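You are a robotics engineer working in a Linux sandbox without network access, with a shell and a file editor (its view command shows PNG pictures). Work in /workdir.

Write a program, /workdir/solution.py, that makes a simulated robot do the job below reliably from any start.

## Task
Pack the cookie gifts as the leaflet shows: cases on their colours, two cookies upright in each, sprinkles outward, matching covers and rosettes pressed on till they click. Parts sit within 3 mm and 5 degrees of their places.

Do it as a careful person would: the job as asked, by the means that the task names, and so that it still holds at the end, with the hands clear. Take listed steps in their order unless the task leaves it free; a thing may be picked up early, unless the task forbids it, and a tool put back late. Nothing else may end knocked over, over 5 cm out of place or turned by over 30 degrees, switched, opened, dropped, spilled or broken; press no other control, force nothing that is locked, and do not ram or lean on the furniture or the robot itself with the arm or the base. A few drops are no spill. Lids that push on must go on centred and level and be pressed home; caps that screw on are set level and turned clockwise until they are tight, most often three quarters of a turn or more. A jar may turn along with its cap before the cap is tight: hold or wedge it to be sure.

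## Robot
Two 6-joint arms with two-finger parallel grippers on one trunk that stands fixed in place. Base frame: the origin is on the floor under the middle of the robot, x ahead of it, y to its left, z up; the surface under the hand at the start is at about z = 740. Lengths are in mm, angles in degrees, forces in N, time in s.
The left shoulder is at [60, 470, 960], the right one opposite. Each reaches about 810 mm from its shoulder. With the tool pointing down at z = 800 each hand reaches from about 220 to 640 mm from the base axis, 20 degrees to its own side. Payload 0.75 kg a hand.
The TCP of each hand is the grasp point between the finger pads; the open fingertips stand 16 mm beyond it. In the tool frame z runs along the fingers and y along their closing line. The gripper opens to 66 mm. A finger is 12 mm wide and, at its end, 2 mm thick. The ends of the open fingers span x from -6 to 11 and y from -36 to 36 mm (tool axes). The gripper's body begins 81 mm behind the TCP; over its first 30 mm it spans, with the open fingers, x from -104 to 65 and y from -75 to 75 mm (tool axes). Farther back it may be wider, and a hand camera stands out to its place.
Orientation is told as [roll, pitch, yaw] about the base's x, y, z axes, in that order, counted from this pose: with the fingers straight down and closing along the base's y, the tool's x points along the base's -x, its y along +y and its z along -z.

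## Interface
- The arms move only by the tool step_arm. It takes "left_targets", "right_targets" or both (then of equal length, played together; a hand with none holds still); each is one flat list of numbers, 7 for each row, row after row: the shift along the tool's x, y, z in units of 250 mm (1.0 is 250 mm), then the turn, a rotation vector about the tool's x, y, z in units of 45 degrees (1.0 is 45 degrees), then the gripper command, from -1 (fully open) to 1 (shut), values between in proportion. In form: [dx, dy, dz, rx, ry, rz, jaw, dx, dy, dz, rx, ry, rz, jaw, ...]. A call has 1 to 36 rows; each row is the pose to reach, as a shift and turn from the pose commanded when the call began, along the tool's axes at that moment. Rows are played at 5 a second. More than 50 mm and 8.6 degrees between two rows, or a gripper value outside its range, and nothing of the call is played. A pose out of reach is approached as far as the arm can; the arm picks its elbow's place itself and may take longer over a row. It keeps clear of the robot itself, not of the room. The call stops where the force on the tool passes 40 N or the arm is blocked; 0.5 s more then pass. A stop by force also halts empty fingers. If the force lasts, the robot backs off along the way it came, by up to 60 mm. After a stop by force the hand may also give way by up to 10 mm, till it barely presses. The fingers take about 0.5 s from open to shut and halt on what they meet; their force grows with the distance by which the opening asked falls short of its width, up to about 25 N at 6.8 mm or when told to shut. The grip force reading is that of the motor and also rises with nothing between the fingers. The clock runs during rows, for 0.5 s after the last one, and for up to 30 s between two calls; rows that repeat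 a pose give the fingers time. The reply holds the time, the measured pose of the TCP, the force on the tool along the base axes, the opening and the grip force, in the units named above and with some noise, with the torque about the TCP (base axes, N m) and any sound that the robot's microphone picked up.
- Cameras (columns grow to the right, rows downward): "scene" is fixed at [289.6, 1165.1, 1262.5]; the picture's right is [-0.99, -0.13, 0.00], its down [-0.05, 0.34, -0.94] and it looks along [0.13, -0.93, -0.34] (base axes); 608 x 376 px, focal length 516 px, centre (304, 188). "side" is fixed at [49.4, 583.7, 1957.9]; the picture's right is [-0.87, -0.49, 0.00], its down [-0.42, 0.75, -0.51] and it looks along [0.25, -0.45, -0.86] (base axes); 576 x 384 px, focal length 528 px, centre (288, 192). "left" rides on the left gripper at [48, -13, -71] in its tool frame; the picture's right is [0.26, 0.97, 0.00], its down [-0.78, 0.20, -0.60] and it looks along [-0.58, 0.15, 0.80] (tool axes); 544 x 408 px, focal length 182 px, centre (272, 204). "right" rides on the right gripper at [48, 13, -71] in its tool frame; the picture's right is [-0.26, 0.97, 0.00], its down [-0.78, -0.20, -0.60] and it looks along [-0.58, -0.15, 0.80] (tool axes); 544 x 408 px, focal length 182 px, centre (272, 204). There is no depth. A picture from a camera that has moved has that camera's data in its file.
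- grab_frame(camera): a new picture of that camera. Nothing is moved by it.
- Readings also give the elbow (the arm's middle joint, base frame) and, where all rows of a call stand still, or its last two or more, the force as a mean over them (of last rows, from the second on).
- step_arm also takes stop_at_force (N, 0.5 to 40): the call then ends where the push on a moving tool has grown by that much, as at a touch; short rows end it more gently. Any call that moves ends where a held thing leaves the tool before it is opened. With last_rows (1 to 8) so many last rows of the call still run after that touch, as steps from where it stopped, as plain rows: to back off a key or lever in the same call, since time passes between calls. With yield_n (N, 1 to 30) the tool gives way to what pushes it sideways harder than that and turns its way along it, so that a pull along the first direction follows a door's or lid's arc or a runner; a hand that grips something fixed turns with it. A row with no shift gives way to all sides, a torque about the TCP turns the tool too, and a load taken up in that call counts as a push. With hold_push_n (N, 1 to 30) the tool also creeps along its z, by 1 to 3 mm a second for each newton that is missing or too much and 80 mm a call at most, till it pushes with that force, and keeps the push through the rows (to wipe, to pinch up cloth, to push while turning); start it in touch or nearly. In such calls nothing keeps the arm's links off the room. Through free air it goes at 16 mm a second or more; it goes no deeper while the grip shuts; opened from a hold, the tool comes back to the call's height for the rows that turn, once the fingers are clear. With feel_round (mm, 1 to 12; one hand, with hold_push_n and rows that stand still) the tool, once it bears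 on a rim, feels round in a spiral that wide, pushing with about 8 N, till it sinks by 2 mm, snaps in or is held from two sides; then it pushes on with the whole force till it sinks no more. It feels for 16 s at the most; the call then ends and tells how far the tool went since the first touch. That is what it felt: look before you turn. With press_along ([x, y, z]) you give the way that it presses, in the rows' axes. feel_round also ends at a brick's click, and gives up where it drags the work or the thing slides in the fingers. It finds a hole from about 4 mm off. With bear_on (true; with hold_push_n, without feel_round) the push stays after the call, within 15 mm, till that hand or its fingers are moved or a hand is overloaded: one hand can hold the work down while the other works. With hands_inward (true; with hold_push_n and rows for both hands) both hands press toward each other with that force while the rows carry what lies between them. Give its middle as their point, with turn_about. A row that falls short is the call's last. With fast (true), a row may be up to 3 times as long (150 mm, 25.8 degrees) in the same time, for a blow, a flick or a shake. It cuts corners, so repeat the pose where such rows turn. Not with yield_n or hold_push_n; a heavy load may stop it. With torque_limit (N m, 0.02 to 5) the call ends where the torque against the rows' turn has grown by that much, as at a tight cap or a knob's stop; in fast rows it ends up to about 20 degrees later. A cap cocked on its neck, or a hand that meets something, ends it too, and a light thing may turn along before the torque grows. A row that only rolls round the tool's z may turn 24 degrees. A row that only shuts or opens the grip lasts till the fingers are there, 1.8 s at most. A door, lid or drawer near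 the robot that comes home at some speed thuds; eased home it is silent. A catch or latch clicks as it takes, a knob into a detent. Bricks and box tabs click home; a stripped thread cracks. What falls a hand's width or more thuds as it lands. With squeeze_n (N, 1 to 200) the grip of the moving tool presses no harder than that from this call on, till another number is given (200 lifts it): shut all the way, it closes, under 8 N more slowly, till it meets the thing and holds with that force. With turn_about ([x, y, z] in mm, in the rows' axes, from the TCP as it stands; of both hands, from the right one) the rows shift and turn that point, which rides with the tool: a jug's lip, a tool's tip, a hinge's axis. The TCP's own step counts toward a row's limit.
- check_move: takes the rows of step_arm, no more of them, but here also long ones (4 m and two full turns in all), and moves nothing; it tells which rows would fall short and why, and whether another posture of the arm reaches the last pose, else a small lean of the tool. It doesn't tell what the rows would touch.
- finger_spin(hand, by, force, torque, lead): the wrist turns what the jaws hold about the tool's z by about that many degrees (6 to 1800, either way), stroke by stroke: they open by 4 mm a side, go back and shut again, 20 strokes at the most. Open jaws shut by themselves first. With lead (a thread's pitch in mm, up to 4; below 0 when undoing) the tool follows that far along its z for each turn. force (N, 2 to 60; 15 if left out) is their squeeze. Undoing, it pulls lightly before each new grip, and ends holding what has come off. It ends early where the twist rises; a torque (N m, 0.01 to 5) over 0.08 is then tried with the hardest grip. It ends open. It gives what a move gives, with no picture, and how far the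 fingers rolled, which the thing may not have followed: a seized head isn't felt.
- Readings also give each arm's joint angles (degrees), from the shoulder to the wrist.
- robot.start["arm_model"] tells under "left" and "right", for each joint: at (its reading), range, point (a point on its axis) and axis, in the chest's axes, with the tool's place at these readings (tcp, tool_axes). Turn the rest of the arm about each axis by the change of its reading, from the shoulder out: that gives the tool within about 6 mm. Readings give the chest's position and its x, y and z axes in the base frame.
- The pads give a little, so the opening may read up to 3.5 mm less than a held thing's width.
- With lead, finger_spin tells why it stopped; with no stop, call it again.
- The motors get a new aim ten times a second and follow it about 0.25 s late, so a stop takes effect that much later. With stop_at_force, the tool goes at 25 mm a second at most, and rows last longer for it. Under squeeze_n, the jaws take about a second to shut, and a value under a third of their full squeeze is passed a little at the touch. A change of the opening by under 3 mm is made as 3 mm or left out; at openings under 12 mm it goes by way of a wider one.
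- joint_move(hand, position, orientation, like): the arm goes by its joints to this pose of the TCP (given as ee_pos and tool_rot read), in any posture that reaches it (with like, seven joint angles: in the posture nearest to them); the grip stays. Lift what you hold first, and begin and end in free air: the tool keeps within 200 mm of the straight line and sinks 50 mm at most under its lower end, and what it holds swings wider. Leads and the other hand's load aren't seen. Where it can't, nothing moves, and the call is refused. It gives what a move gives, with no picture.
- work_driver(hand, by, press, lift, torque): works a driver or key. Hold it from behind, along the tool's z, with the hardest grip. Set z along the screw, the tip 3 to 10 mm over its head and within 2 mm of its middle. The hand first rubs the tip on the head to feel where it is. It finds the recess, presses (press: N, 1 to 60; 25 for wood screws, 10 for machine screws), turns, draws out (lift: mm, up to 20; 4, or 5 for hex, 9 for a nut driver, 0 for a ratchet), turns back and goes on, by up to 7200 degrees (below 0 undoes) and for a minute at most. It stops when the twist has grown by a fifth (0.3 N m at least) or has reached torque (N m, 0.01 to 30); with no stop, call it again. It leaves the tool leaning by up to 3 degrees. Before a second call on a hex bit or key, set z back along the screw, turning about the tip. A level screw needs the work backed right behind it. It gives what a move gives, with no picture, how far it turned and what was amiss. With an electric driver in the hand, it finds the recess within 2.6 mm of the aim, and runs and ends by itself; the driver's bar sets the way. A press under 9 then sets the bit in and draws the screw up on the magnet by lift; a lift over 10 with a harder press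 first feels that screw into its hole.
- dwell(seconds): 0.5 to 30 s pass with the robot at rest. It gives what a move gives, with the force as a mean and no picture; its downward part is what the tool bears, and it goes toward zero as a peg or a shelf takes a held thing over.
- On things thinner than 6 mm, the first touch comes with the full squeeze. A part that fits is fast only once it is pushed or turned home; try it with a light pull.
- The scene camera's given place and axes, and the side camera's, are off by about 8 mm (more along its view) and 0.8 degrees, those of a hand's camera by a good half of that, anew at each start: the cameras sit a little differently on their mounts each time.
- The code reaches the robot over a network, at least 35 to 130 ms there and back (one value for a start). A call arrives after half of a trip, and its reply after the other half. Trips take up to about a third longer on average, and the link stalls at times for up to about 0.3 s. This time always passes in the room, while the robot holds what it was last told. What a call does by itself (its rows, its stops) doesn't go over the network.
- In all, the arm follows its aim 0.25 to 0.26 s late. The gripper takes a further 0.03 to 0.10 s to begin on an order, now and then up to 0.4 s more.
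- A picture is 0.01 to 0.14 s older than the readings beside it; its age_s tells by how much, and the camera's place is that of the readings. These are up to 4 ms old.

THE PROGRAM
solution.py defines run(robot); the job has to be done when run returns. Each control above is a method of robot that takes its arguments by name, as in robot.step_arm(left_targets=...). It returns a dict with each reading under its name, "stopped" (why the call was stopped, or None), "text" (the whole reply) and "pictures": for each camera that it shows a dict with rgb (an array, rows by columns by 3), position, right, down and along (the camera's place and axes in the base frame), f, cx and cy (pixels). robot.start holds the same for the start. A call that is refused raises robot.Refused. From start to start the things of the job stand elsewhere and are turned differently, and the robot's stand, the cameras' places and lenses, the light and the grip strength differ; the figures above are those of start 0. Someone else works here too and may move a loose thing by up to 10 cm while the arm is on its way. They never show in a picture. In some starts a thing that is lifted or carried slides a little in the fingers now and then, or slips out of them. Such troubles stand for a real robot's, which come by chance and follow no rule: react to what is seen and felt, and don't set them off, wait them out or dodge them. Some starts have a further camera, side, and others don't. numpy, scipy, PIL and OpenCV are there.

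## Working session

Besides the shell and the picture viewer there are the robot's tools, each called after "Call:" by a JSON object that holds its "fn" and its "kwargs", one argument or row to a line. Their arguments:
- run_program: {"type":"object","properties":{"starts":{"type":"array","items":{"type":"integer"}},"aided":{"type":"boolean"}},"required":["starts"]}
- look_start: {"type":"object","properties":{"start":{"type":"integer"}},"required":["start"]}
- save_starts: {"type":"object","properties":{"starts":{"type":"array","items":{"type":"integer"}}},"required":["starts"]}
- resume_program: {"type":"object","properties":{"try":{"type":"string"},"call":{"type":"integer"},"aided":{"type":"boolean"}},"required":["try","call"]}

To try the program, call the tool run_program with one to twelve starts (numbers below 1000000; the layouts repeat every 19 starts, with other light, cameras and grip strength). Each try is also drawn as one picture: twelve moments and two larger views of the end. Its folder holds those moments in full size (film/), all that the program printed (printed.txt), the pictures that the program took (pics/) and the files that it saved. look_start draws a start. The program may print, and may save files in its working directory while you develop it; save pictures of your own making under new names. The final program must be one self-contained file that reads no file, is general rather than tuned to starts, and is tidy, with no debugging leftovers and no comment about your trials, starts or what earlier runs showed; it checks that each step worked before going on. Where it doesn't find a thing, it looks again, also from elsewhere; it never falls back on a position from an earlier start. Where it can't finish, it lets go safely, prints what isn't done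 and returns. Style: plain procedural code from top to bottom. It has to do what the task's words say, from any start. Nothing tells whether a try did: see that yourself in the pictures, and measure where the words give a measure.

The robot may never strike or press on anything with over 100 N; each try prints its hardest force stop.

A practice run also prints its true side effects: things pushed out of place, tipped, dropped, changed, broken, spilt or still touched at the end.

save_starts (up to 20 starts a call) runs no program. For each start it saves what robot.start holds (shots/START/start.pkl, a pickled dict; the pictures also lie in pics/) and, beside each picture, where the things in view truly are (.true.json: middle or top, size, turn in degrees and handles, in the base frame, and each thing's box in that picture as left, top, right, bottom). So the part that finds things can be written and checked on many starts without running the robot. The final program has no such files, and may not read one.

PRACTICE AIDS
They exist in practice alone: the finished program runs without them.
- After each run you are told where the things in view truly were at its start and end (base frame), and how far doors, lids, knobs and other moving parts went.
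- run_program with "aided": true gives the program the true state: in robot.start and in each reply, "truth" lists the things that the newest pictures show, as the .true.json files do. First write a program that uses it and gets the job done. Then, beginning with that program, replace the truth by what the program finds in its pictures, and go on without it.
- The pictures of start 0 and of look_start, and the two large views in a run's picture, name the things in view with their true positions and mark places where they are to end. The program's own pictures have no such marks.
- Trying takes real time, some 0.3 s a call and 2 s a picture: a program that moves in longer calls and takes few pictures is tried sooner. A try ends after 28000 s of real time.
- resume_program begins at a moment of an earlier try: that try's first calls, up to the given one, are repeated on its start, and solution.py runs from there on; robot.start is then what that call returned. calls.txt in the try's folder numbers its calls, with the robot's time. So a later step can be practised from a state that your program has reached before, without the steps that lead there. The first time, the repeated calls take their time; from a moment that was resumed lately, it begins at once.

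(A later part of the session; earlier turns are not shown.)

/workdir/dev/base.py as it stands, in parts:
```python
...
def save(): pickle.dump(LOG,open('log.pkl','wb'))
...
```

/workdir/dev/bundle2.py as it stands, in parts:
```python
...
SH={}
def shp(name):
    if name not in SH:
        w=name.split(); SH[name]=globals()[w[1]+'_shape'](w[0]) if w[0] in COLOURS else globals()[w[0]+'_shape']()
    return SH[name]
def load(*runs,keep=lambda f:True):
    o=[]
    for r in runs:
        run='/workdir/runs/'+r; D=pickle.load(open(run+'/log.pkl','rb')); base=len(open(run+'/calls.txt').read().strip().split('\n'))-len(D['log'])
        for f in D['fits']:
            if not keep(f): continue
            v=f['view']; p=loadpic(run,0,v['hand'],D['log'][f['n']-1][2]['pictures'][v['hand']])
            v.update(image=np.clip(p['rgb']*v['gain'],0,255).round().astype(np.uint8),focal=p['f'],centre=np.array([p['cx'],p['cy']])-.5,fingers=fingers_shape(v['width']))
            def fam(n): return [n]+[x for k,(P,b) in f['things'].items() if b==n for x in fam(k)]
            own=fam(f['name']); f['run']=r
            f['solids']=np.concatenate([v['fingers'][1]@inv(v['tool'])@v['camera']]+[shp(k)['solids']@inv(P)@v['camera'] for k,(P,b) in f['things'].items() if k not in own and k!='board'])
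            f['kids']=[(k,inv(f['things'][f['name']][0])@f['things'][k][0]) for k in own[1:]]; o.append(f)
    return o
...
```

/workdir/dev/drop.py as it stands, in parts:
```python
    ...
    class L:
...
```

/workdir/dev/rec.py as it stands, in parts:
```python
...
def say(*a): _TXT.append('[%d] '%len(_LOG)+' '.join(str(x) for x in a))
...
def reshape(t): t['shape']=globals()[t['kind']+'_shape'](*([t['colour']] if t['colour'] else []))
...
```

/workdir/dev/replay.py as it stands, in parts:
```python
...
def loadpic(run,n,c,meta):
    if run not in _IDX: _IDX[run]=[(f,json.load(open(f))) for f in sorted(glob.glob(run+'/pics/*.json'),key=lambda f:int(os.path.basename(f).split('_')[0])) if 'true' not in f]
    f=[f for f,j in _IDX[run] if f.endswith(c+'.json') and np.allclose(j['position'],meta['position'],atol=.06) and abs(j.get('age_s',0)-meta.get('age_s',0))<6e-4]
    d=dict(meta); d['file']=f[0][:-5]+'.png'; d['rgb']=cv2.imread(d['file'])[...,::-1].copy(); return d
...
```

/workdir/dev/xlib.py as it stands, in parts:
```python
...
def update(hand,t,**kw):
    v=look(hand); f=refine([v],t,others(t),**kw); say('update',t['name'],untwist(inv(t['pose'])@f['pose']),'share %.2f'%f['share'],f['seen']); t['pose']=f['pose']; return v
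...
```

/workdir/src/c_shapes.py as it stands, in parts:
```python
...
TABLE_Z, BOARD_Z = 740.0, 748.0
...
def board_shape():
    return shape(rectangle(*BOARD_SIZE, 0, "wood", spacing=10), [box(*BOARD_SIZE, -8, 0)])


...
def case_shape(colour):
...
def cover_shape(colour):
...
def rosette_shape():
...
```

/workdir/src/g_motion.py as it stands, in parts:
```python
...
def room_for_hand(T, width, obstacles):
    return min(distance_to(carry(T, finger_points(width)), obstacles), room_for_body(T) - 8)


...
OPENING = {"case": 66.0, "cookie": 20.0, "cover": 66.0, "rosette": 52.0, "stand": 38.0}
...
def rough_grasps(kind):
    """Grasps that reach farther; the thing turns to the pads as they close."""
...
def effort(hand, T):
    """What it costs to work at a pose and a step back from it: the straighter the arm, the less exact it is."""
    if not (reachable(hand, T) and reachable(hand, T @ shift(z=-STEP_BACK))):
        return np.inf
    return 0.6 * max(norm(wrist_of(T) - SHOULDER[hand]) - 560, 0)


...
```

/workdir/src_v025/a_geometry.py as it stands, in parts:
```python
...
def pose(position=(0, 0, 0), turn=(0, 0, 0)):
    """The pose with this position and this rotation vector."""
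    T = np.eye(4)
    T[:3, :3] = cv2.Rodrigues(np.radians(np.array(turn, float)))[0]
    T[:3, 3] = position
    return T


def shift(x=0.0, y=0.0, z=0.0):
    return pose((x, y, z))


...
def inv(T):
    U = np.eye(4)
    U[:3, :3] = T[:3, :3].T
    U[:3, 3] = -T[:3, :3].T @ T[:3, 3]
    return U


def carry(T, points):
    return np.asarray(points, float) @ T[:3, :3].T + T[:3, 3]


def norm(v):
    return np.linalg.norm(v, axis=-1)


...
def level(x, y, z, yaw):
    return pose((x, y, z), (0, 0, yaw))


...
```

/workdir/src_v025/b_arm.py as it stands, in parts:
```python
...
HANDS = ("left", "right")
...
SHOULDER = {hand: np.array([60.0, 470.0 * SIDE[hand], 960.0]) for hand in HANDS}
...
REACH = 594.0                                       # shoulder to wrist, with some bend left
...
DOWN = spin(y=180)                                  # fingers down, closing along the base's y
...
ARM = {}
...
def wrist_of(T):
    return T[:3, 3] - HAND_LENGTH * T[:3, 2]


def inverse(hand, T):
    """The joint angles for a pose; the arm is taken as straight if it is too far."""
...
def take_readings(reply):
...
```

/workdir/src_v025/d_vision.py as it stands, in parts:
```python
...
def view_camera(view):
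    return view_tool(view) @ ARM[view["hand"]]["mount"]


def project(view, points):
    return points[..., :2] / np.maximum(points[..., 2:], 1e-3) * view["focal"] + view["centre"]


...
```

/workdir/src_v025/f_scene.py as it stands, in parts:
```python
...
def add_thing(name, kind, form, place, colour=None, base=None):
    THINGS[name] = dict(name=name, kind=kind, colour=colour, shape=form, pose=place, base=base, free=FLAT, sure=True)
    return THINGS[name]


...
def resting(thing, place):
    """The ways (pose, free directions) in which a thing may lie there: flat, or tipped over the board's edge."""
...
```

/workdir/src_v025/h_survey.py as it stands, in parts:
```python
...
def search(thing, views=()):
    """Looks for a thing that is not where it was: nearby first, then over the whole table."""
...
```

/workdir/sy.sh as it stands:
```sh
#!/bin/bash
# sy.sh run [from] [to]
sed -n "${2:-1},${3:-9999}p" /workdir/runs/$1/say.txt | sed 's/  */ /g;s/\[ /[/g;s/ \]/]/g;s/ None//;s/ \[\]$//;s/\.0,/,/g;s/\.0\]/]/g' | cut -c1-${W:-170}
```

View /workdir/tmp/a.png

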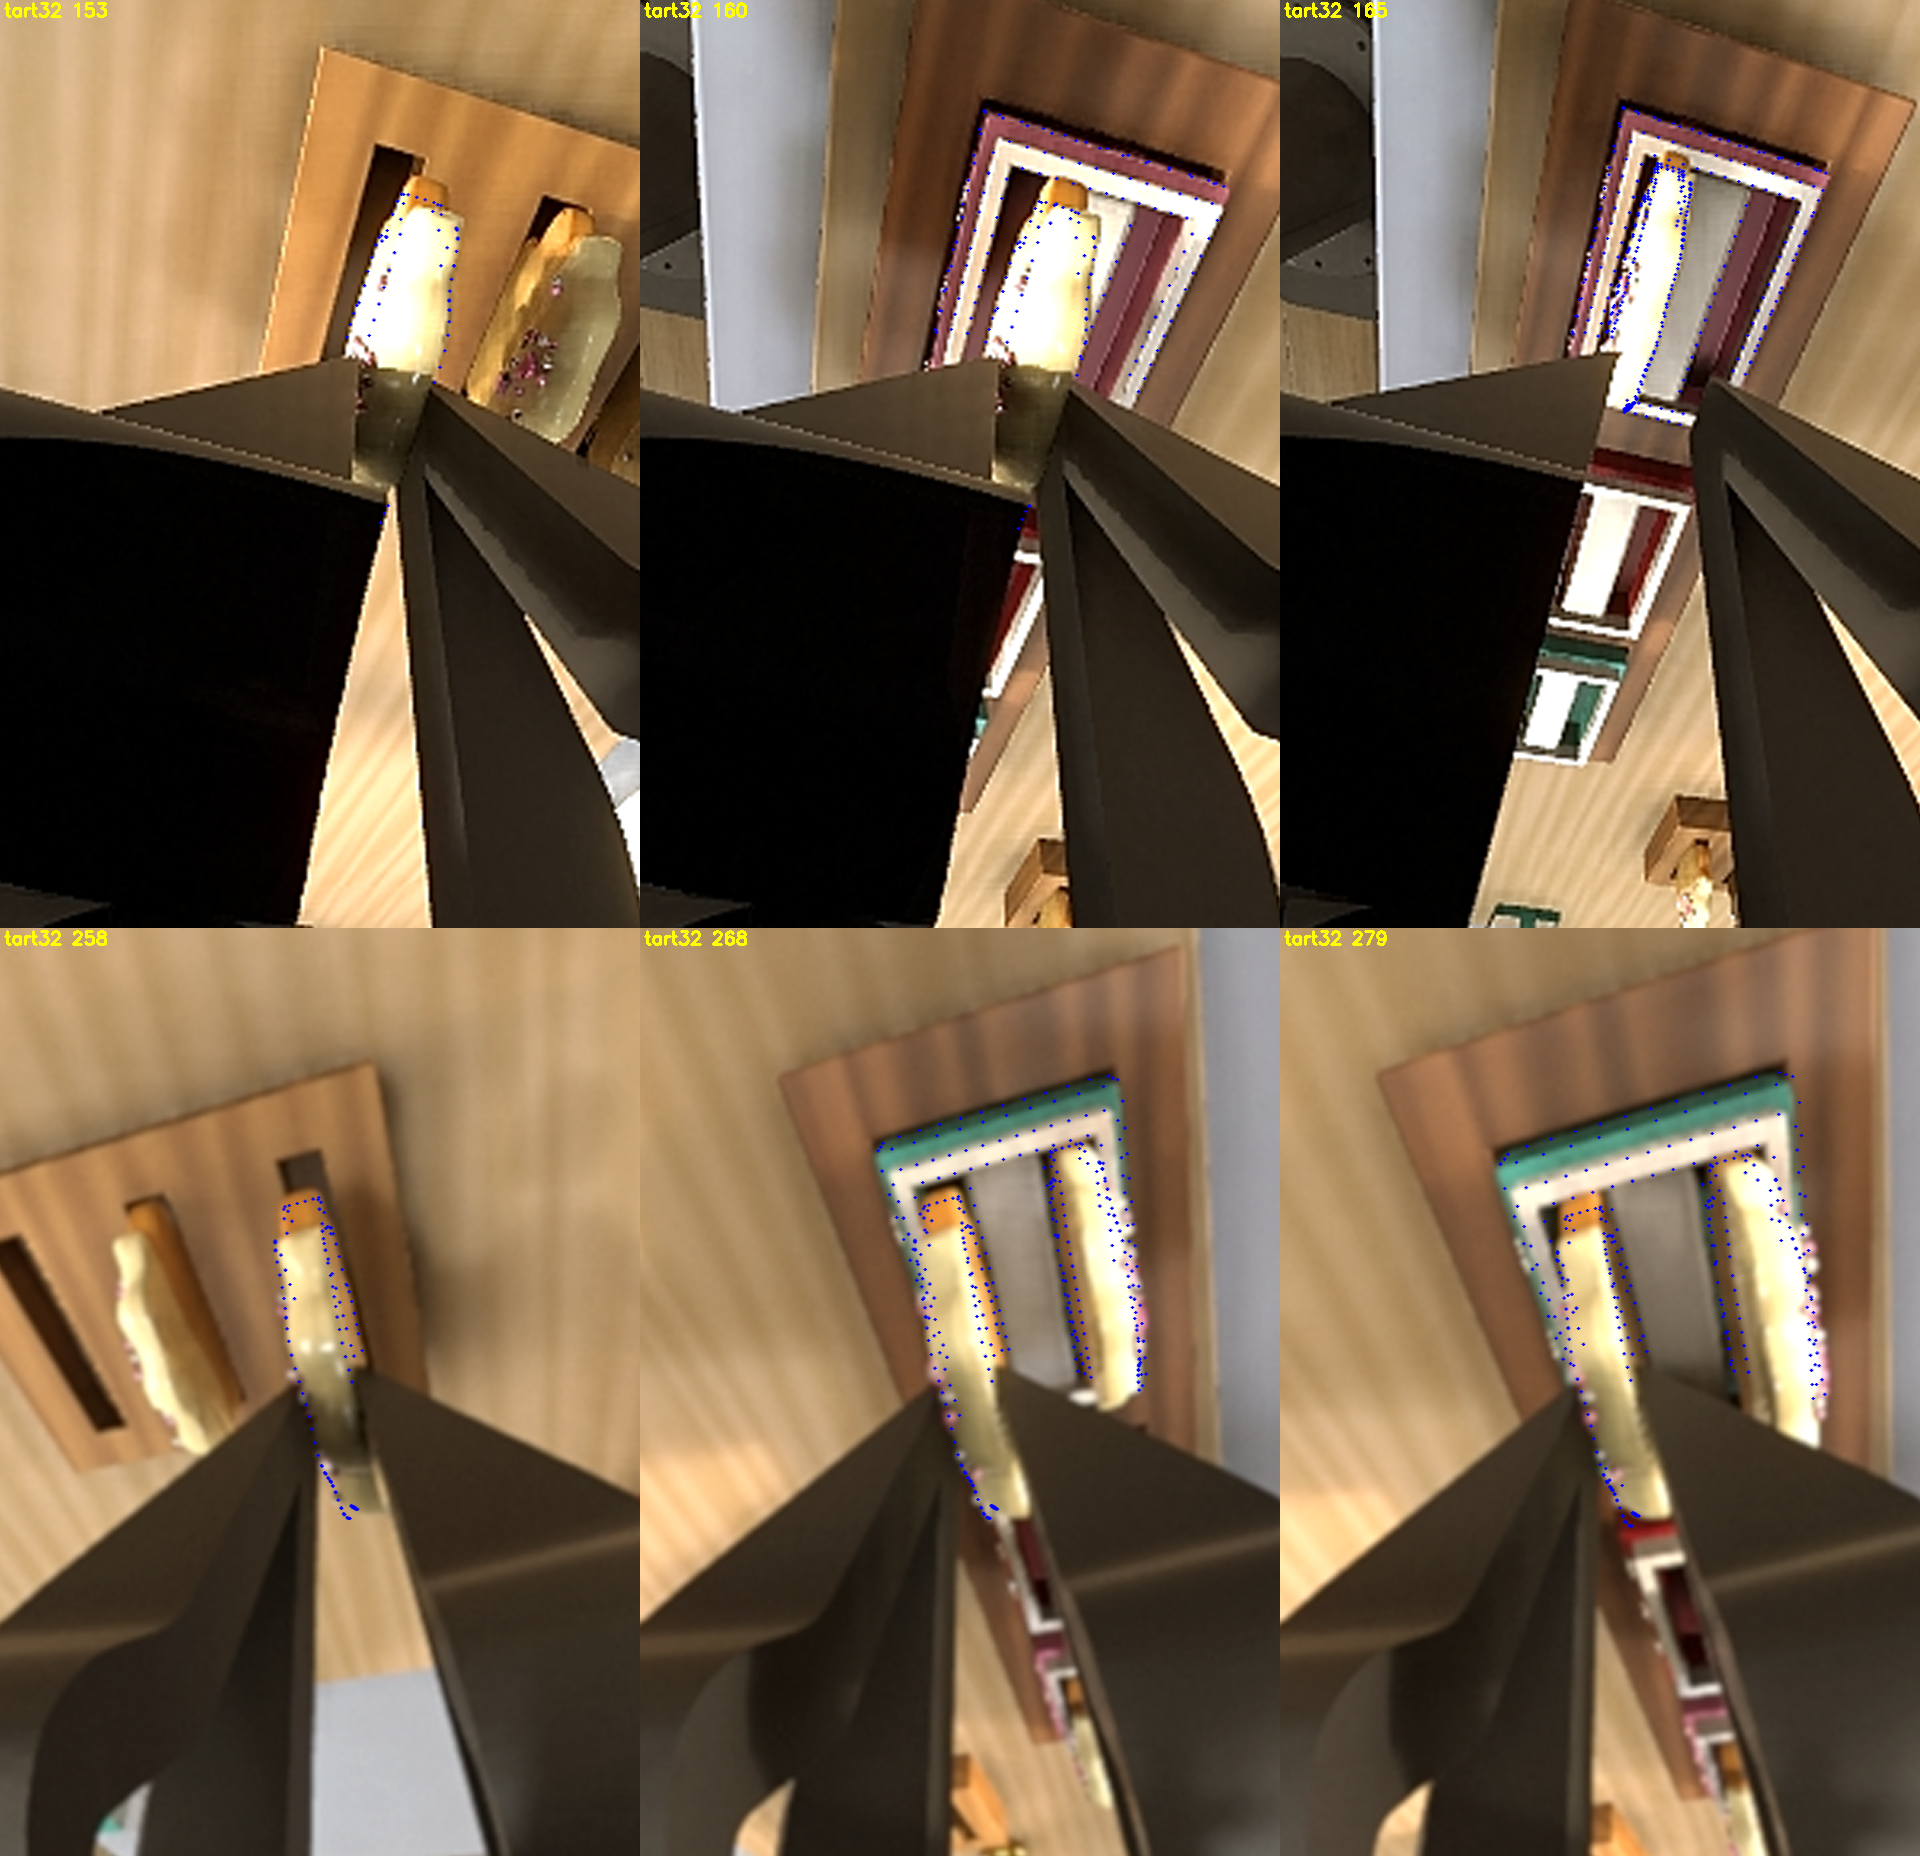

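```bash
cd /workdir && cat runs/025_*/say.txt runs/026_*/say.txt | grep "at grasp" | python -c "
import sys,re,numpy as np
v=np.array([[float(x) for x in re.search(r'grasp \[(.*)\]',l).group(1).split()] for l in sys.stdin]); np.set_printoptions(precision=1,suppress=True)
print(len(v)); print(np.percentile(v,[0,.5,2,10,50,90,98,100],axis=0).T); print(np.sort(v[:,2])[:14])"
W=110 ./sy.sh 026_start3 112 124; W=110 ./sy.sh 026_start2 | grep -B7 -m1 "no way to fetch"
cat > tmp/cov.py <<'EOF'
exec(open('/workdir/dev/bundle2.py').read())
for h in HANDS: ARM[h]=dict(offset=np.zeros(6))
add_thing('board','board',board_shape(),level(485,-20,BOARD_Z,0))
for kind,form in (('case',case_shape('red')),('cover',cover_shape('red')),('rosette',rosette_shape())):
    G=sorted(rough_grasps(kind),key=lambda g:g[0]); print(kind,len(G))
    for x in range(700,539,-40):
        row=''
        for y in range(0,-481,-60):
            n=0
            for yaw in range(0,180,22) if kind!='rosette' else (0,):
                t=dict(name='t',kind=kind,shape=form); P=resting(t,level(x,y,BOARD_Z,yaw))[-1][0]
                gs=G[::-1] if norm(np.array([x-60,y+470]))>620 else G
                n+=any(effort('right',P@g)<np.inf and room_for_hand(P@g,OPENING[kind],[])>2 for c,g in gs[::3] if norm(wrist_of(P@g)-SHOULDER['right'])<REACH)
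            row+=' %d'%n
        print(x,row)
EOF
time python tmp/cov.py
```

```text
457
[[ -2.4  -1.3  -0.9  -0.6   0.    0.6   0.8   1. ]
 [ -6.1  -4.3  -1.   -0.6  -0.    0.5   0.8   1.1]
 [-12.3  -6.   -2.7  -1.    0.    0.9   1.4   1.8]]
[-12.3  -9.8  -6.5  -4.6  -4.2  -3.7  -2.9  -2.9  -2.9  -2.8  -2.6  -2.6
  -2.5  -2.3]
[157] DROPPED red case [515.17 -28.81 775.45]
[159] INSPECT red case
[166] LANDED red case from h 27: moved 6 z 12 tilt 0 stand [21. 157.] [520, -32, 760] -78.0
[170] fit red case [2. 10.9 -27.6 1.4 -1. 8.2] share 0.86 col 0.80 n 413 
[170] FETCH red case right lean 20 [525.05 -26.97] -108
[173] fit red case [12.3 5.5 0.6 -0. -0. -0.4] share 0.75 col 0.65 n 198 
[173] TROUBLE the red case has moved 
[175] FETCH red case right lean 14 [525.08 -46.97] -108
[178] fit red case [19.1 12.8 0.2 -0. -0. 52.1] share 0.07 col 0.11 n 190 BAD
[178] fit red case [77.2 18.5 -0.9 -0. -0. -10.8] share 0.86 col 0.74 n 202 
[178] TROUBLE the red case has moved 
[180] DELIVER red case right lean 20 cost 33
[183] fit red case [-0.9 -0.1 0.8 0. 0. 0.1] share 0.91 col 0.76 n 198 
[171] at grasp [0.82 0.89 0.92]
[172] closed 51.8 10.8
[173] TROUBLE stopped in row 6 (right hand): the held thing left the tool; the commanded pose is now the measu
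[173] DROPPED red case [580.99 -14.19 775.25]
[175] INSPECT red case
[181] LANDED red case from h 27: moved 4 z 12 tilt 0 stand [5. 229.] [577, -14, 760] -98.0
[185] fit red case [-1.5 2.7 -26.1 -0.1 -0.2 4.3] share 0.88 col 0.80 n 411 
[185] TROUBLE there is no way to fetch the red case 
case 1530
700  0 0 5 6 8 8 9 9 9
660  0 3 5 6 8 8 9 9 9
620  4 7 8 9 9 9 9 9 9
580  6 8 9 9 9 9 9 9 9
540  8 9 9 9 9 9 9 9 9
cover 2550
700  0 0 5 7 9 9 9 9 9
660  0 5 6 8 9 9 9 9 9
620  6 8 9 9 9 9 9 9 9
580  8 9 9 9 9 9 9 9 9
540  9 9 9 9 9 9 9 9 9
rosette 552
700  0 0 0 1 1 1 1 1 1
660  0 0 0 1 1 1 1 1 1
620  0 1 1 1 1 1 1 1 1
580  1 1 1 1 1 1 1 1 1
540  1 1 1 1 1 1 1 1 1
real	0m1.399s
user	0m1.540s
sys	0m0.036s
```

```bash
cd /workdir && cat > tmp/c1.py <<'EOF'
exec(open('/workdir/dev/bundle2.py').read())
import re
R={}
for r in sys.argv[1:]:
    D=pickle.load(open(f'/workdir/runs/{r}/log.pkl','rb')); seen=set(); L=D['log']; prev={}
    for f in D['fits']:
        if not f['held'] or f['n'] in seen or f['kind']=='stand': continue
        seen.add(f['n']); p=prev.get(f['name']); prev[f['name']]=f
        if p and f['n']-p['n']<8 and norm(f['pose'][:2,3]-p['pose'][:2,3])>40:
            h=f['view']['hand']; k=f['n']-2; kw=L[k][1]
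            if h+'_targets' not in kw: continue
            j=k-1
            while h+'_ee_pos' not in L[j][2]: j-=1
            d=L[j][2]; T=shift(*d[h+'_ee_pos']); T[:3,:3]=Rotation.from_euler('xyz',d[h+'_tool_rot'],degrees=True).as_matrix(); T=T@DOWN
            rows=np.reshape(kw[h+'_targets'],(-1,7)); z=np.array([(T@pose(x[:3]*250,x[3:6]*45))[2,3] for x in rows])
            R.setdefault(f['kind'],[]).append((f['pose'][2,3]-748,z.max()-z[-1]+f['pose'][2,3]-748,len(rows),norm(f['pose'][:2,3]-p['pose'][:2,3])))
for k,v in R.items(): print(k,len(v)); print(np.percentile(v,[10,50,75,90,100],axis=0).T.round())
EOF
python tmp/c1.py $(ls runs | grep ^025)
```

```text
case 91
[[ 18.  25.  51.  53.  55.]
 [ 24.  42.  55.  74. 104.]
 [  2.  13.  18.  23.  31.]
 [ 65. 193. 277. 367. 559.]]
cookie 104
[[ 40.  79.  80.  81.  85.]
 [ 40.  79.  81.  90. 104.]
 [  2.   8.  14.  35.  36.]
 [ 59. 170. 235. 286. 348.]]
cover 77
[[ 19.  43.  92.  94.  96.]
 [ 32.  44.  93.  96. 104.]
 [  2.   8.  21.  24.  35.]
 [ 52. 140. 387. 464. 644.]]
rosette 67
[[ 84. 113. 117. 118. 120.]
 [ 85. 114. 117. 118. 129.]
 [  2.  12.  19.  23.  29.]
 [ 53. 171. 346. 446. 557.]]
```

```bash
cd /workdir && python - <<'EOF'
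import glob,re
for f in sorted(glob.glob('runs/02[256]_*/say.txt')):
    L=open(f).read().split('\n')
    for i,l in enumerate(L):
        m=re.search(r'at grasp \[(.*)\]',l)
        if m:
            v=[float(x) for x in m.group(1).split()]
            if sum(x*x for x in v)**.5>2.7:
                p=[x for x in L[:i] if re.search('FETCH|DELIVER|SLIDE',x)][-1]
                print(f[5:16],re.sub(' +',' ',' '.join([l,'|',p[p.index(']')+1:][:45],'|',L[i+1][:22],'|',re.sub(r'\[.*\]','',L[i+2])[:30]])))
EOF
python - <<'EOF'
import re
s=open('/workdir/dev/bundle2.py').read()
s=s.replace("w=name.split(); SH[name]","w=name.replace('junk ','').split(); SH[name]")
open('/workdir/dev/bundle2.py','w').write(s)
EOF
grep -h "LANDED cookie" runs/026_*/say.txt -H | cut -c6-140
```

```text
022_start24 [81] at grasp [0.51 0.23 3.99] | FETCH pink case right lean 30 [517.85 -55.87 | [82] closed 50.2 25.3 | share 0.28 col 0.59 n 170 w 5
022_start24 [198] at grasp [ 0.37 -0.42 -3.43] | DELIVER cookie 6 left lean 0 cost 0 | [199] closed 5.9 0.1 | TROUBLE the fingers missed th
026_start2/ [211] at grasp [-0.13 -1.41 -9.75] | DELIVER cookie 3 right lean 0 cost 1 | [212] closed 7.8 6.2 | SKIP ValueError('matmul: Inpu
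026_start2/ [255] at grasp [-1.68 -3.09 -3.68] | FETCH pink cover right lean 0 [ 444.49 -474. | [256] closed 47.7 15.2 | share 0.67 col 0.96 n 104 w 4
026_start2/ [278] at grasp [-2.41 -2.47 -2.32] | DELIVER pink cover right lean 20 cost 24 | [279] closed 47.7 15.4 | share 0.92 col 0.98 n 62 w 47
026_start2/ [307] at grasp [-1.02 -2.52 -1.18] | DELIVER pink cover right lean 20 cost 24 | [308] closed 47.7 15.8 | share 0.98 col 0.99 n 62 w 47
026_start2/ [382] at grasp [ 0.89 -6.13 -0.35] | DELIVER teal cover right lean 0 cost 0 | [383] closed 48.1 14.5 | share 0.52 col 0.91 n 104 w 4
026_start2/ [411] at grasp [ 0.25 -5. -0.69] | FETCH red cover right lean 18 [ 519.2 -433. | [412] closed 48.1 14.9 | share 0.43 col 0.83 n 104 w 4
026_start2/ [435] at grasp [-0.03 -4.29 0.79] | FETCH red cover right lean 0 [ 519.2 -433.9 | [436] closed 47.7 15.7 | share 0.78 col 0.90 n 104 w 4
026_start2/ [459] at grasp [ 0.53 -4.37 -1.32] | FETCH red cover right lean 0 [ 519.2 -433.9 | [460] closed 47.7 15.4 | share 0.85 col 0.93 n 104 w 4
026_start2/ [483] at grasp [ 0.05 -4.22 -0.64] | FETCH red cover right lean 0 [ 519.2 -433.9 | [484] closed 47.7 15.5 | share 0.74 col 0.90 n 104 w 4
026_start2/ [580] at grasp [-0.44 -0.63 -2.75] | DELIVER rosette 1 right lean 24 cost 27 | [581] closed 31.8 19.5 | share 0.45 col 0.90 n 69 w 31
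026_start4/ [527] at grasp [ -0.36 0.28 -12.26] | DELIVER rosette 2 right lean 0 cost 0 | [528] closed 32.8 20.0 | share 0.32 col 0.80 n 77 w 32
026_start5/ [397] at grasp [-0.59 -0.5 -6.53] | FETCH red cover right lean 26 [ 519.83 -356. | [398] closed 41.3 15.6 | TROUBLE the red cover is no l
026_start7/ [89] at grasp [ 0.05 -0.81 -4.21] | FETCH red case left lean 0 [431.05 428.28] 6 | [90] closed 49.6 11.8 | share 0.89 col 0.62 n 187 w 4
026_start7/ [153] at grasp [-0.35 -0.28 -2.87] | SLIDE left stand lean 0 17 17 | [154] closed 19.0 26.2 | 
026_start7/ [168] at grasp [-0.03 -0.29 -2.88] | DELIVER teal case left lean 20 cost 25 | [169] closed 49.4 12.1 | share 0.92 col 0.79 n 182 w 4
026_start7/ [354] at grasp [-0.13 0.69 -2.92] | DELIVER red cover right lean 16 cost 20 | [355] closed 48.0 15.8 | share 1.00 col 0.99 n 62 w 47
026_start9/ [415] at grasp [ 0.26 0.19 -4.61] | DELIVER rosette 2 right lean 20 cost 22 | [416] closed 0.0 18.3 | TROUBLE the fingers missed th
026_start0/say.txt:[234] LANDED cookie 3 from h 58: moved 909 z 75 tilt 91 stand [413. -10.] crash [324.0, -416.0, 823.0] -146.0
026_start0/say.txt:[299] LANDED cookie 2 from h 75: moved 53 z 4 tilt 180 stand [-298.   66.]  [434.0, 290.0, 752.0] -87.0
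026_start1/say.txt:[287] LANDED cookie 4 from h 110: moved 38 z 32 tilt 90 stand [ 306. -120.] crash [459.0, 310.0, 780.0] -91.0
026_start2/say.txt:[243] LANDED cookie 6 from h 57: moved 413 z 37 tilt 133 stand [-143.  117.] crash [469.0, 137.0, 785.0] 91.0
026_start3/say.txt:[265] LANDED cookie 3 from h 58: moved 387 z 32 tilt 90 stand [-169.   91.] crash [458.0, 160.0, 780.0] 90.0
026_start3/say.txt:[392] LANDED cookie 2 from h 22: moved 130 z 32 tilt 90 stand [-168.   90.]  [458.0, 160.0, 780.0] 90.0
026_start4/say.txt:[274] LANDED cookie 4 from h 98: moved 47 z 33 tilt 92 stand [ 307. -186.] crash [530.0, 311.0, 781.0] -90.0
026_start4/say.txt:[285] LANDED cookie 6 from h 88: moved 27 z 19 tilt 141 stand [307. -87.] crash [431.0, 310.0, 767.0] -90.0
026_start4/say.txt:[316] LANDED cookie 2 from h 148: moved 327 z 24 tilt 180 stand [-152. -121.]  [471.0, -149.0, 772.0] -90.0
026_start5/say.txt:[193] LANDED cookie 3 from h 88: moved 27 z 18 tilt 141 stand [-211.   76.]  [431.0, 209.0, 766.0] -90.0
026_start5/say.txt:[252] LANDED cookie 2 from h 56: moved 331 z 18 tilt 141 stand [-211.   76.] crash [431.0, 209.0, 766.0] -90.0
026_start7/say.txt:[269] LANDED cookie 2 from h 53: moved 409 z 36 tilt 137 stand [143. 130.]  [474.0, -144.0, 784.0] -91.0
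026_start7/say.txt:[325] LANDED cookie 4 from h 107: moved 167 z 3 tilt 163 stand [-518.  185.]  [523.0, 518.0, 751.0] -56.0
026_start7/say.txt:[346] LANDED cookie 6 from h 56: moved 271 z 3 tilt 163 stand [-518.  185.]  [523.0, 518.0, 751.0] -56.0
026_start8/say.txt:[271] LANDED cookie 4 from h 83: moved 8765 z -60748 tilt 90 stand [ -942. -8766.]  [-8400.0, 1096.0, -60000.0] 180.
026_start8/say.txt:[293] LANDED cookie 6 from h 117: moved 8770 z -60748 tilt 90 stand [ -942. -8766.]  [-8400.0, 1096.0, -60000.0] 180
026_start9/say.txt:[209] LANDED cookie 4 from h 74: moved 80 z 4 tilt 180 stand [266. -72.]  [370.0, 270.0, 752.0] -126.0
026_start9/say.txt:[255] LANDED cookie 6 from h 56: moved 248 z 4 tilt 180 stand [266. -72.]  [370.0, 270.0, 752.0] -126.0
```

```bash
cd /workdir && W=120 ./sy.sh 026_start7 15 30; python - <<'EOF'
import pickle,numpy as np
exec(open('src/a_geometry.py').read())
np.set_printoptions(precision=1,suppress=True,linewidth=200)
def P(d,h):
    T=shift(*d[h+'_ee_pos']); T[:3,:3]=Rotation.from_euler('xyz',d[h+'_tool_rot'],degrees=True).as_matrix(); return T@DOWN
exec(open('src/b_arm.py').read())
for r,h in (('026_start2','right'),('026_start7','left')):
    D=pickle.load(open(f'runs/{r}/log.pkl','rb')); E=[[]]
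    for k,(n,kw,d) in enumerate(D['log'],1):
        if n=='joint_move' and kw['hand']==h: A=P({h+'_ee_pos':kw['position'],h+'_tool_rot':kw['orientation']},h)
        if n=='step_arm' and h+'_targets' in kw:
            x=np.array(kw[h+'_targets'][-7:]); A=A@pose(x[:3]*250,x[3:6]*45)
            if d['stopped']: A=P(d,h); E.append([]); print(r,k,d['stopped'][:70],d[h+'_ee_pos'],d[h+'_ft_force'])
            else: q=inverse(h,P(d,h)); E[-1].append(inverse(h,A)-q)
    for e in E: print('  aim - joints',len(e),np.median(e,0))
D=pickle.load(open(f'runs/026_start7/log.pkl','rb'))
for k,(n,kw,d) in enumerate(D['log'][28:42],29): print(k,n,d.get('left_ee_pos'),d.get('left_tool_rot'),d.get('left_ft_force'),d.get('left_width'),[(u['centre'],u['yaw']) for u in d.get('truth',[]) if u['name']=='teal cookie case'])
EOF
```

```text
[30] ===== 0 put_case pink
[30] ROUTE 17 ['pink case', 'red case', 'teal case']
[30] FETCH red case left lean 0 [431.05 428.28] 64
[34] fit red case [0.7 0.9 0.1 0. 0. 0.2] share 0.96 col 0.81 n 204 
[36] fit red case [0.5 -0.5 0.3 0. 0. -0.1] share 0.94 col 0.76 n 204 
[38] at grasp [0.03 -0.68 0.72]
[39] closed 49.6 11.7
[41] held [0.3 0. -0. -0. -0.5 0.1] share 0.90 col 0.63 n 188 w 49.6
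[44] DROP red case [428. 429. 765.] w 43.5
[44] TROUBLE the held thing left the tool 
[46] held [0.8 0.1 -9.5 -0. -8.8 -0.] share 0.23 col 0.34 n 156 w 43.5
[47] TROUBLE stopped in row 6 (left hand): the force on the tool passed its limit at 43 N (the readings are from after t
[49] held [1.1 0.1 -11.9 -0. -2.3 -0.1] share 0.25 col 0.35 n 176 w 43.7
[53] fit red case [-15.3 -0.4 0.5 0. 0. -1.] share 0.43 col 0.42 n 188 BAD
[53] fit red case [-38.5 0. 0.3 0. 0. -1.1] share 0.87 col 0.78 n 191 
[55] ROUTE 17 ['pink case', 'red case', 'teal case']
026_start2 173 stopped in row 6 (right hand): the held thing left the tool; the comma [575.5, -15.5, 794.7] [7.4, 4.1, -0.7]
  aim - joints 69 [-0.  -0.6 -0.5  0.1  0.  -0.1]
  aim - joints 244 [-0.   0.1 -0.3 -1.   0.1  0.4]
026_start7 47 stopped in row 6 (left hand): the force on the tool passed its limit a [344.0, 244.5, 780.7] [1.1, -1.1, 6.2]
  aim - joints 19 [ 0.1 -0.3 -0.4 -0.  -0.   0.1]
  aim - joints 317 [-0.1 -0.3 -0.1  0.3 -0.3 -0.1]
29 step_arm [258.1, 489.4, 999.5] [-0.1, 0.1, 0.1] [1.0, 0.6, 0.6] 65.9 [([349.0, 97.0, 760.0], 60.0)]
30 grab_frame None None None None [([349.0, 97.0, 760.0], 60.0)]
31 step_arm [257.8, 489.5, 999.5] [-0.1, 0.0, 0.1] [0.9, 0.0, 0.2] 65.9 [([349.0, 97.0, 760.0], 60.0)]
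32 step_arm [257.7, 489.5, 999.5] [-0.1, 0.0, 0.1] [1.3, -0.1, -0.2] 65.9 [([349.0, 97.0, 760.0], 60.0)]
33 step_arm [318.4, 247.2, 822.0] [-1.7, 0.0, 61.3] [1.0, 0.6, 2.9] 65.9 [([349.0, 97.0, 760.0], 60.0)]
34 grab_frame None None None None [([349.0, 97.0, 760.0], 60.0)]
35 step_arm [317.8, 247.7, 793.7] [-1.6, 0.1, 61.5] [-0.7, 0.0, 2.8] 65.9 [([349.0, 97.0, 760.0], 60.0)]
36 grab_frame None None None None [([349.0, 97.0, 760.0], 60.0)]
37 step_arm [318.7, 248.4, 767.6] [-2.2, 0.1, 61.5] [1.1, -1.1, 3.0] 65.9 [([349.0, 97.0, 760.0], 60.0)]
38 step_arm [318.8, 248.5, 767.6] [-2.2, 0.1, 61.6] [0.2, 0.0, 1.6] 65.9 [([349.0, 97.0, 760.0], 60.0)]
39 step_arm [318.8, 248.4, 767.7] [-2.2, 0.1, 61.2] [-0.2, 0.1, -0.1] 49.6 [([349.0, 97.0, 760.0], 60.0)]
40 step_arm [319.2, 248.2, 797.2] [-2.0, 0.0, 61.2] [0.7, -0.3, -6.8] 49.6 [([349.0, 97.0, 760.0], 60.0)]
41 grab_frame None None None None [([349.0, 97.0, 760.0], 60.0)]
42 step_arm [435.3, 428.4, 784.1] [-1.4, -0.5, 61.2] [-1.4, -0.6, 1.7] 58.6 [([349.0, 97.0, 760.0], 60.0)]
```

```bash
cd /workdir && cat > tmp/d1.py <<'EOF'
exec(open('/workdir/dev/bundle2.py').read())
import re
OUT=[]
for r in sorted(x for x in os.listdir('/workdir/runs') if x.startswith(tuple(sys.argv[1:]))):
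    run='/workdir/runs/'+r; D=pickle.load(open(run+'/log.pkl','rb')); txt=open(run+'/say.txt').read().split('\n')
    for k,(tag,blob) in D['snap'].items():
        if not str(tag).startswith('drop'): continue
        m=[l for l in txt if 'LANDED '+tag[5:] in l and int(l[1:l.index(']')])>k]
        if not m: continue
        l=m[0]; n=int(l[1:l.index(']')]); c=eval(re.search(r'\[[^\[]*,.*,.*\]',l).group(0)); tilt=float(re.search(r'tilt (\S+)',l).group(1)); yaw=float(l.split()[-1])
        S=pickle.loads(blob); ARM.update(S['ARM']); V=[]; t=S['THINGS'][tag[5:]]
        if norm(np.array(c[:2])-t['pose'][:2,3])>125: continue
        for j in range(k,n):
            nm,kw,d=D['log'][j]
            if 'left_width' in d: take_readings(d)
            if nm=='grab_frame':
                h=kw['camera']; p=loadpic(run,0,h,d['pictures'][h])
                V.append(dict(hand=h,q=ARM[h]['q'],image=np.clip(p['rgb']*ARM[h]['gain'],0,255).round().astype(np.uint8),focal=p['f'],centre=np.array([p['cx'],p['cy']])-.5,width=ARM[h]['width']))
        for u in S['THINGS'].values(): u.pop('shape')
        OUT.append(dict(run=r,name=tag[5:],S=S,views=V,centre=np.array(c),tilt=tilt,yaw=yaw)); print(len(OUT)-1,r,k,tag[5:],c,tilt,yaw,len(V))
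pickle.dump(OUT,open('/workdir/tmp/drops_%s.pkl'%sys.argv[1],'wb'))
EOF
python tmp/d1.py 026 | awk '$0~/cookie/ || $(NF-2)>3' && cat > tmp/d2.py <<'EOF'
exec(open('/workdir/dev/bundle2.py').read())
O=pickle.load(open('/workdir/tmp/drops_026.pkl','rb')); rows=[]
for o in [o for o in O if ('cookie' in o['name'] and o['tilt']>95) or ('cookie' not in o['name'] and o['tilt']>3)]:
    ARM.update(o['S']['ARM']); v=o['views'][1]; u=project(v,carry(inv(view_camera(v)),o['centre'])).astype(int)
    im=cv2.getRectSubPix(v['image'],(110,110),(int(u[0]),int(u[1]))); rows.append(cv2.resize(im,(300,300),interpolation=cv2.INTER_CUBIC))
f=load('026_start7',keep=lambda f:f['n']==46)[-1]; rows.append(cv2.resize(f['view']['image'][0:300,122:422],(300,300)))
rows+=[rows[0]*0]*(-len(rows)%5); Image.fromarray(np.vstack([np.hstack(rows[i:i+5]) for i in range(0,len(rows),5)])).save('/workdir/tmp/b.png')
EOF
python tmp/d2.py && echo done
```

```text
2 026_start0 293 cookie 2 [434.0, 290.0, 752.0] 180.0 -87.0 3Traceback (most recent call last):
  File "/workdir/tmp/d1.py", line 10, in <module>
    l=m[0]; n=int(l[1:l.index(']')]); c=eval(re.search(r'\[[^\[]*,.*,.*\]',l).group(0)); tilt=float(re.search(r'tilt (\S+)',l).group(1)); yaw=float(l.split()[-1])
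                                        ~~~~^^^^^^^^^^^^^^^^^^^^^^^^^^^^^^^^^^^^^^^^^^^
  File "<string>", line 1
    [225. -40.] thud, thud, thud [305.0, -228.0, 774.0]
                ^^^^
SyntaxError: invalid syntax
Traceback (most recent call last):
  File "/workdir/tmp/d2.py", line 2, in <module>
    O=pickle.load(open('/workdir/tmp/drops_026.pkl','rb')); rows=[]
                  ~~~~^^^^^^^^^^^^^^^^^^^^^^^^^^^^^^^^^^^
FileNotFoundError: [Errno 2] No such file or directory: '/workdir/tmp/drops_026.pkl'
```

```bash
cd /workdir && sed -i "s/c=eval(re.search(r'[^']*',l).group(0))/c=eval(l[l.rindex('['):l.rindex(']')+1])/" tmp/d1.py && python tmp/d1.py 026 | awk '$0~/cookie/ || $(NF-2)>3' && python tmp/d2.py && echo done
```

```text
2 026_start0 293 cookie 2 [434.0, 290.0, 752.0] 180.0 -87.0 3
6 026_start1 281 cookie 4 [459.0, 310.0, 780.0] 90.0 -91.0 3
17 026_start4 267 cookie 4 [530.0, 311.0, 781.0] 92.0 -90.0 3
18 026_start4 279 cookie 6 [431.0, 310.0, 767.0] 141.0 -90.0 3
21 026_start5 187 cookie 3 [431.0, 209.0, 766.0] 141.0 -90.0 3
22 026_start5 379 teal cover [267.0, -7.0, 786.0] 15.0 87.0 3
23 026_start5 401 red cover [728.0, -274.0, 765.0] 90.0 -80.0 3
26 026_start8 116 pink case [287.0, -108.0, 771.0] 38.0 179.0 3
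29 026_start9 62 teal case [283.0, -273.0, 771.0] 31.0 116.0 3
30 026_start9 203 cookie 4 [370.0, 270.0, 752.0] 180.0 -126.0 3
31 026_start9 373 rosette 1 [517.0, 157.0, 764.0] 41.0 93.0 3
done
```

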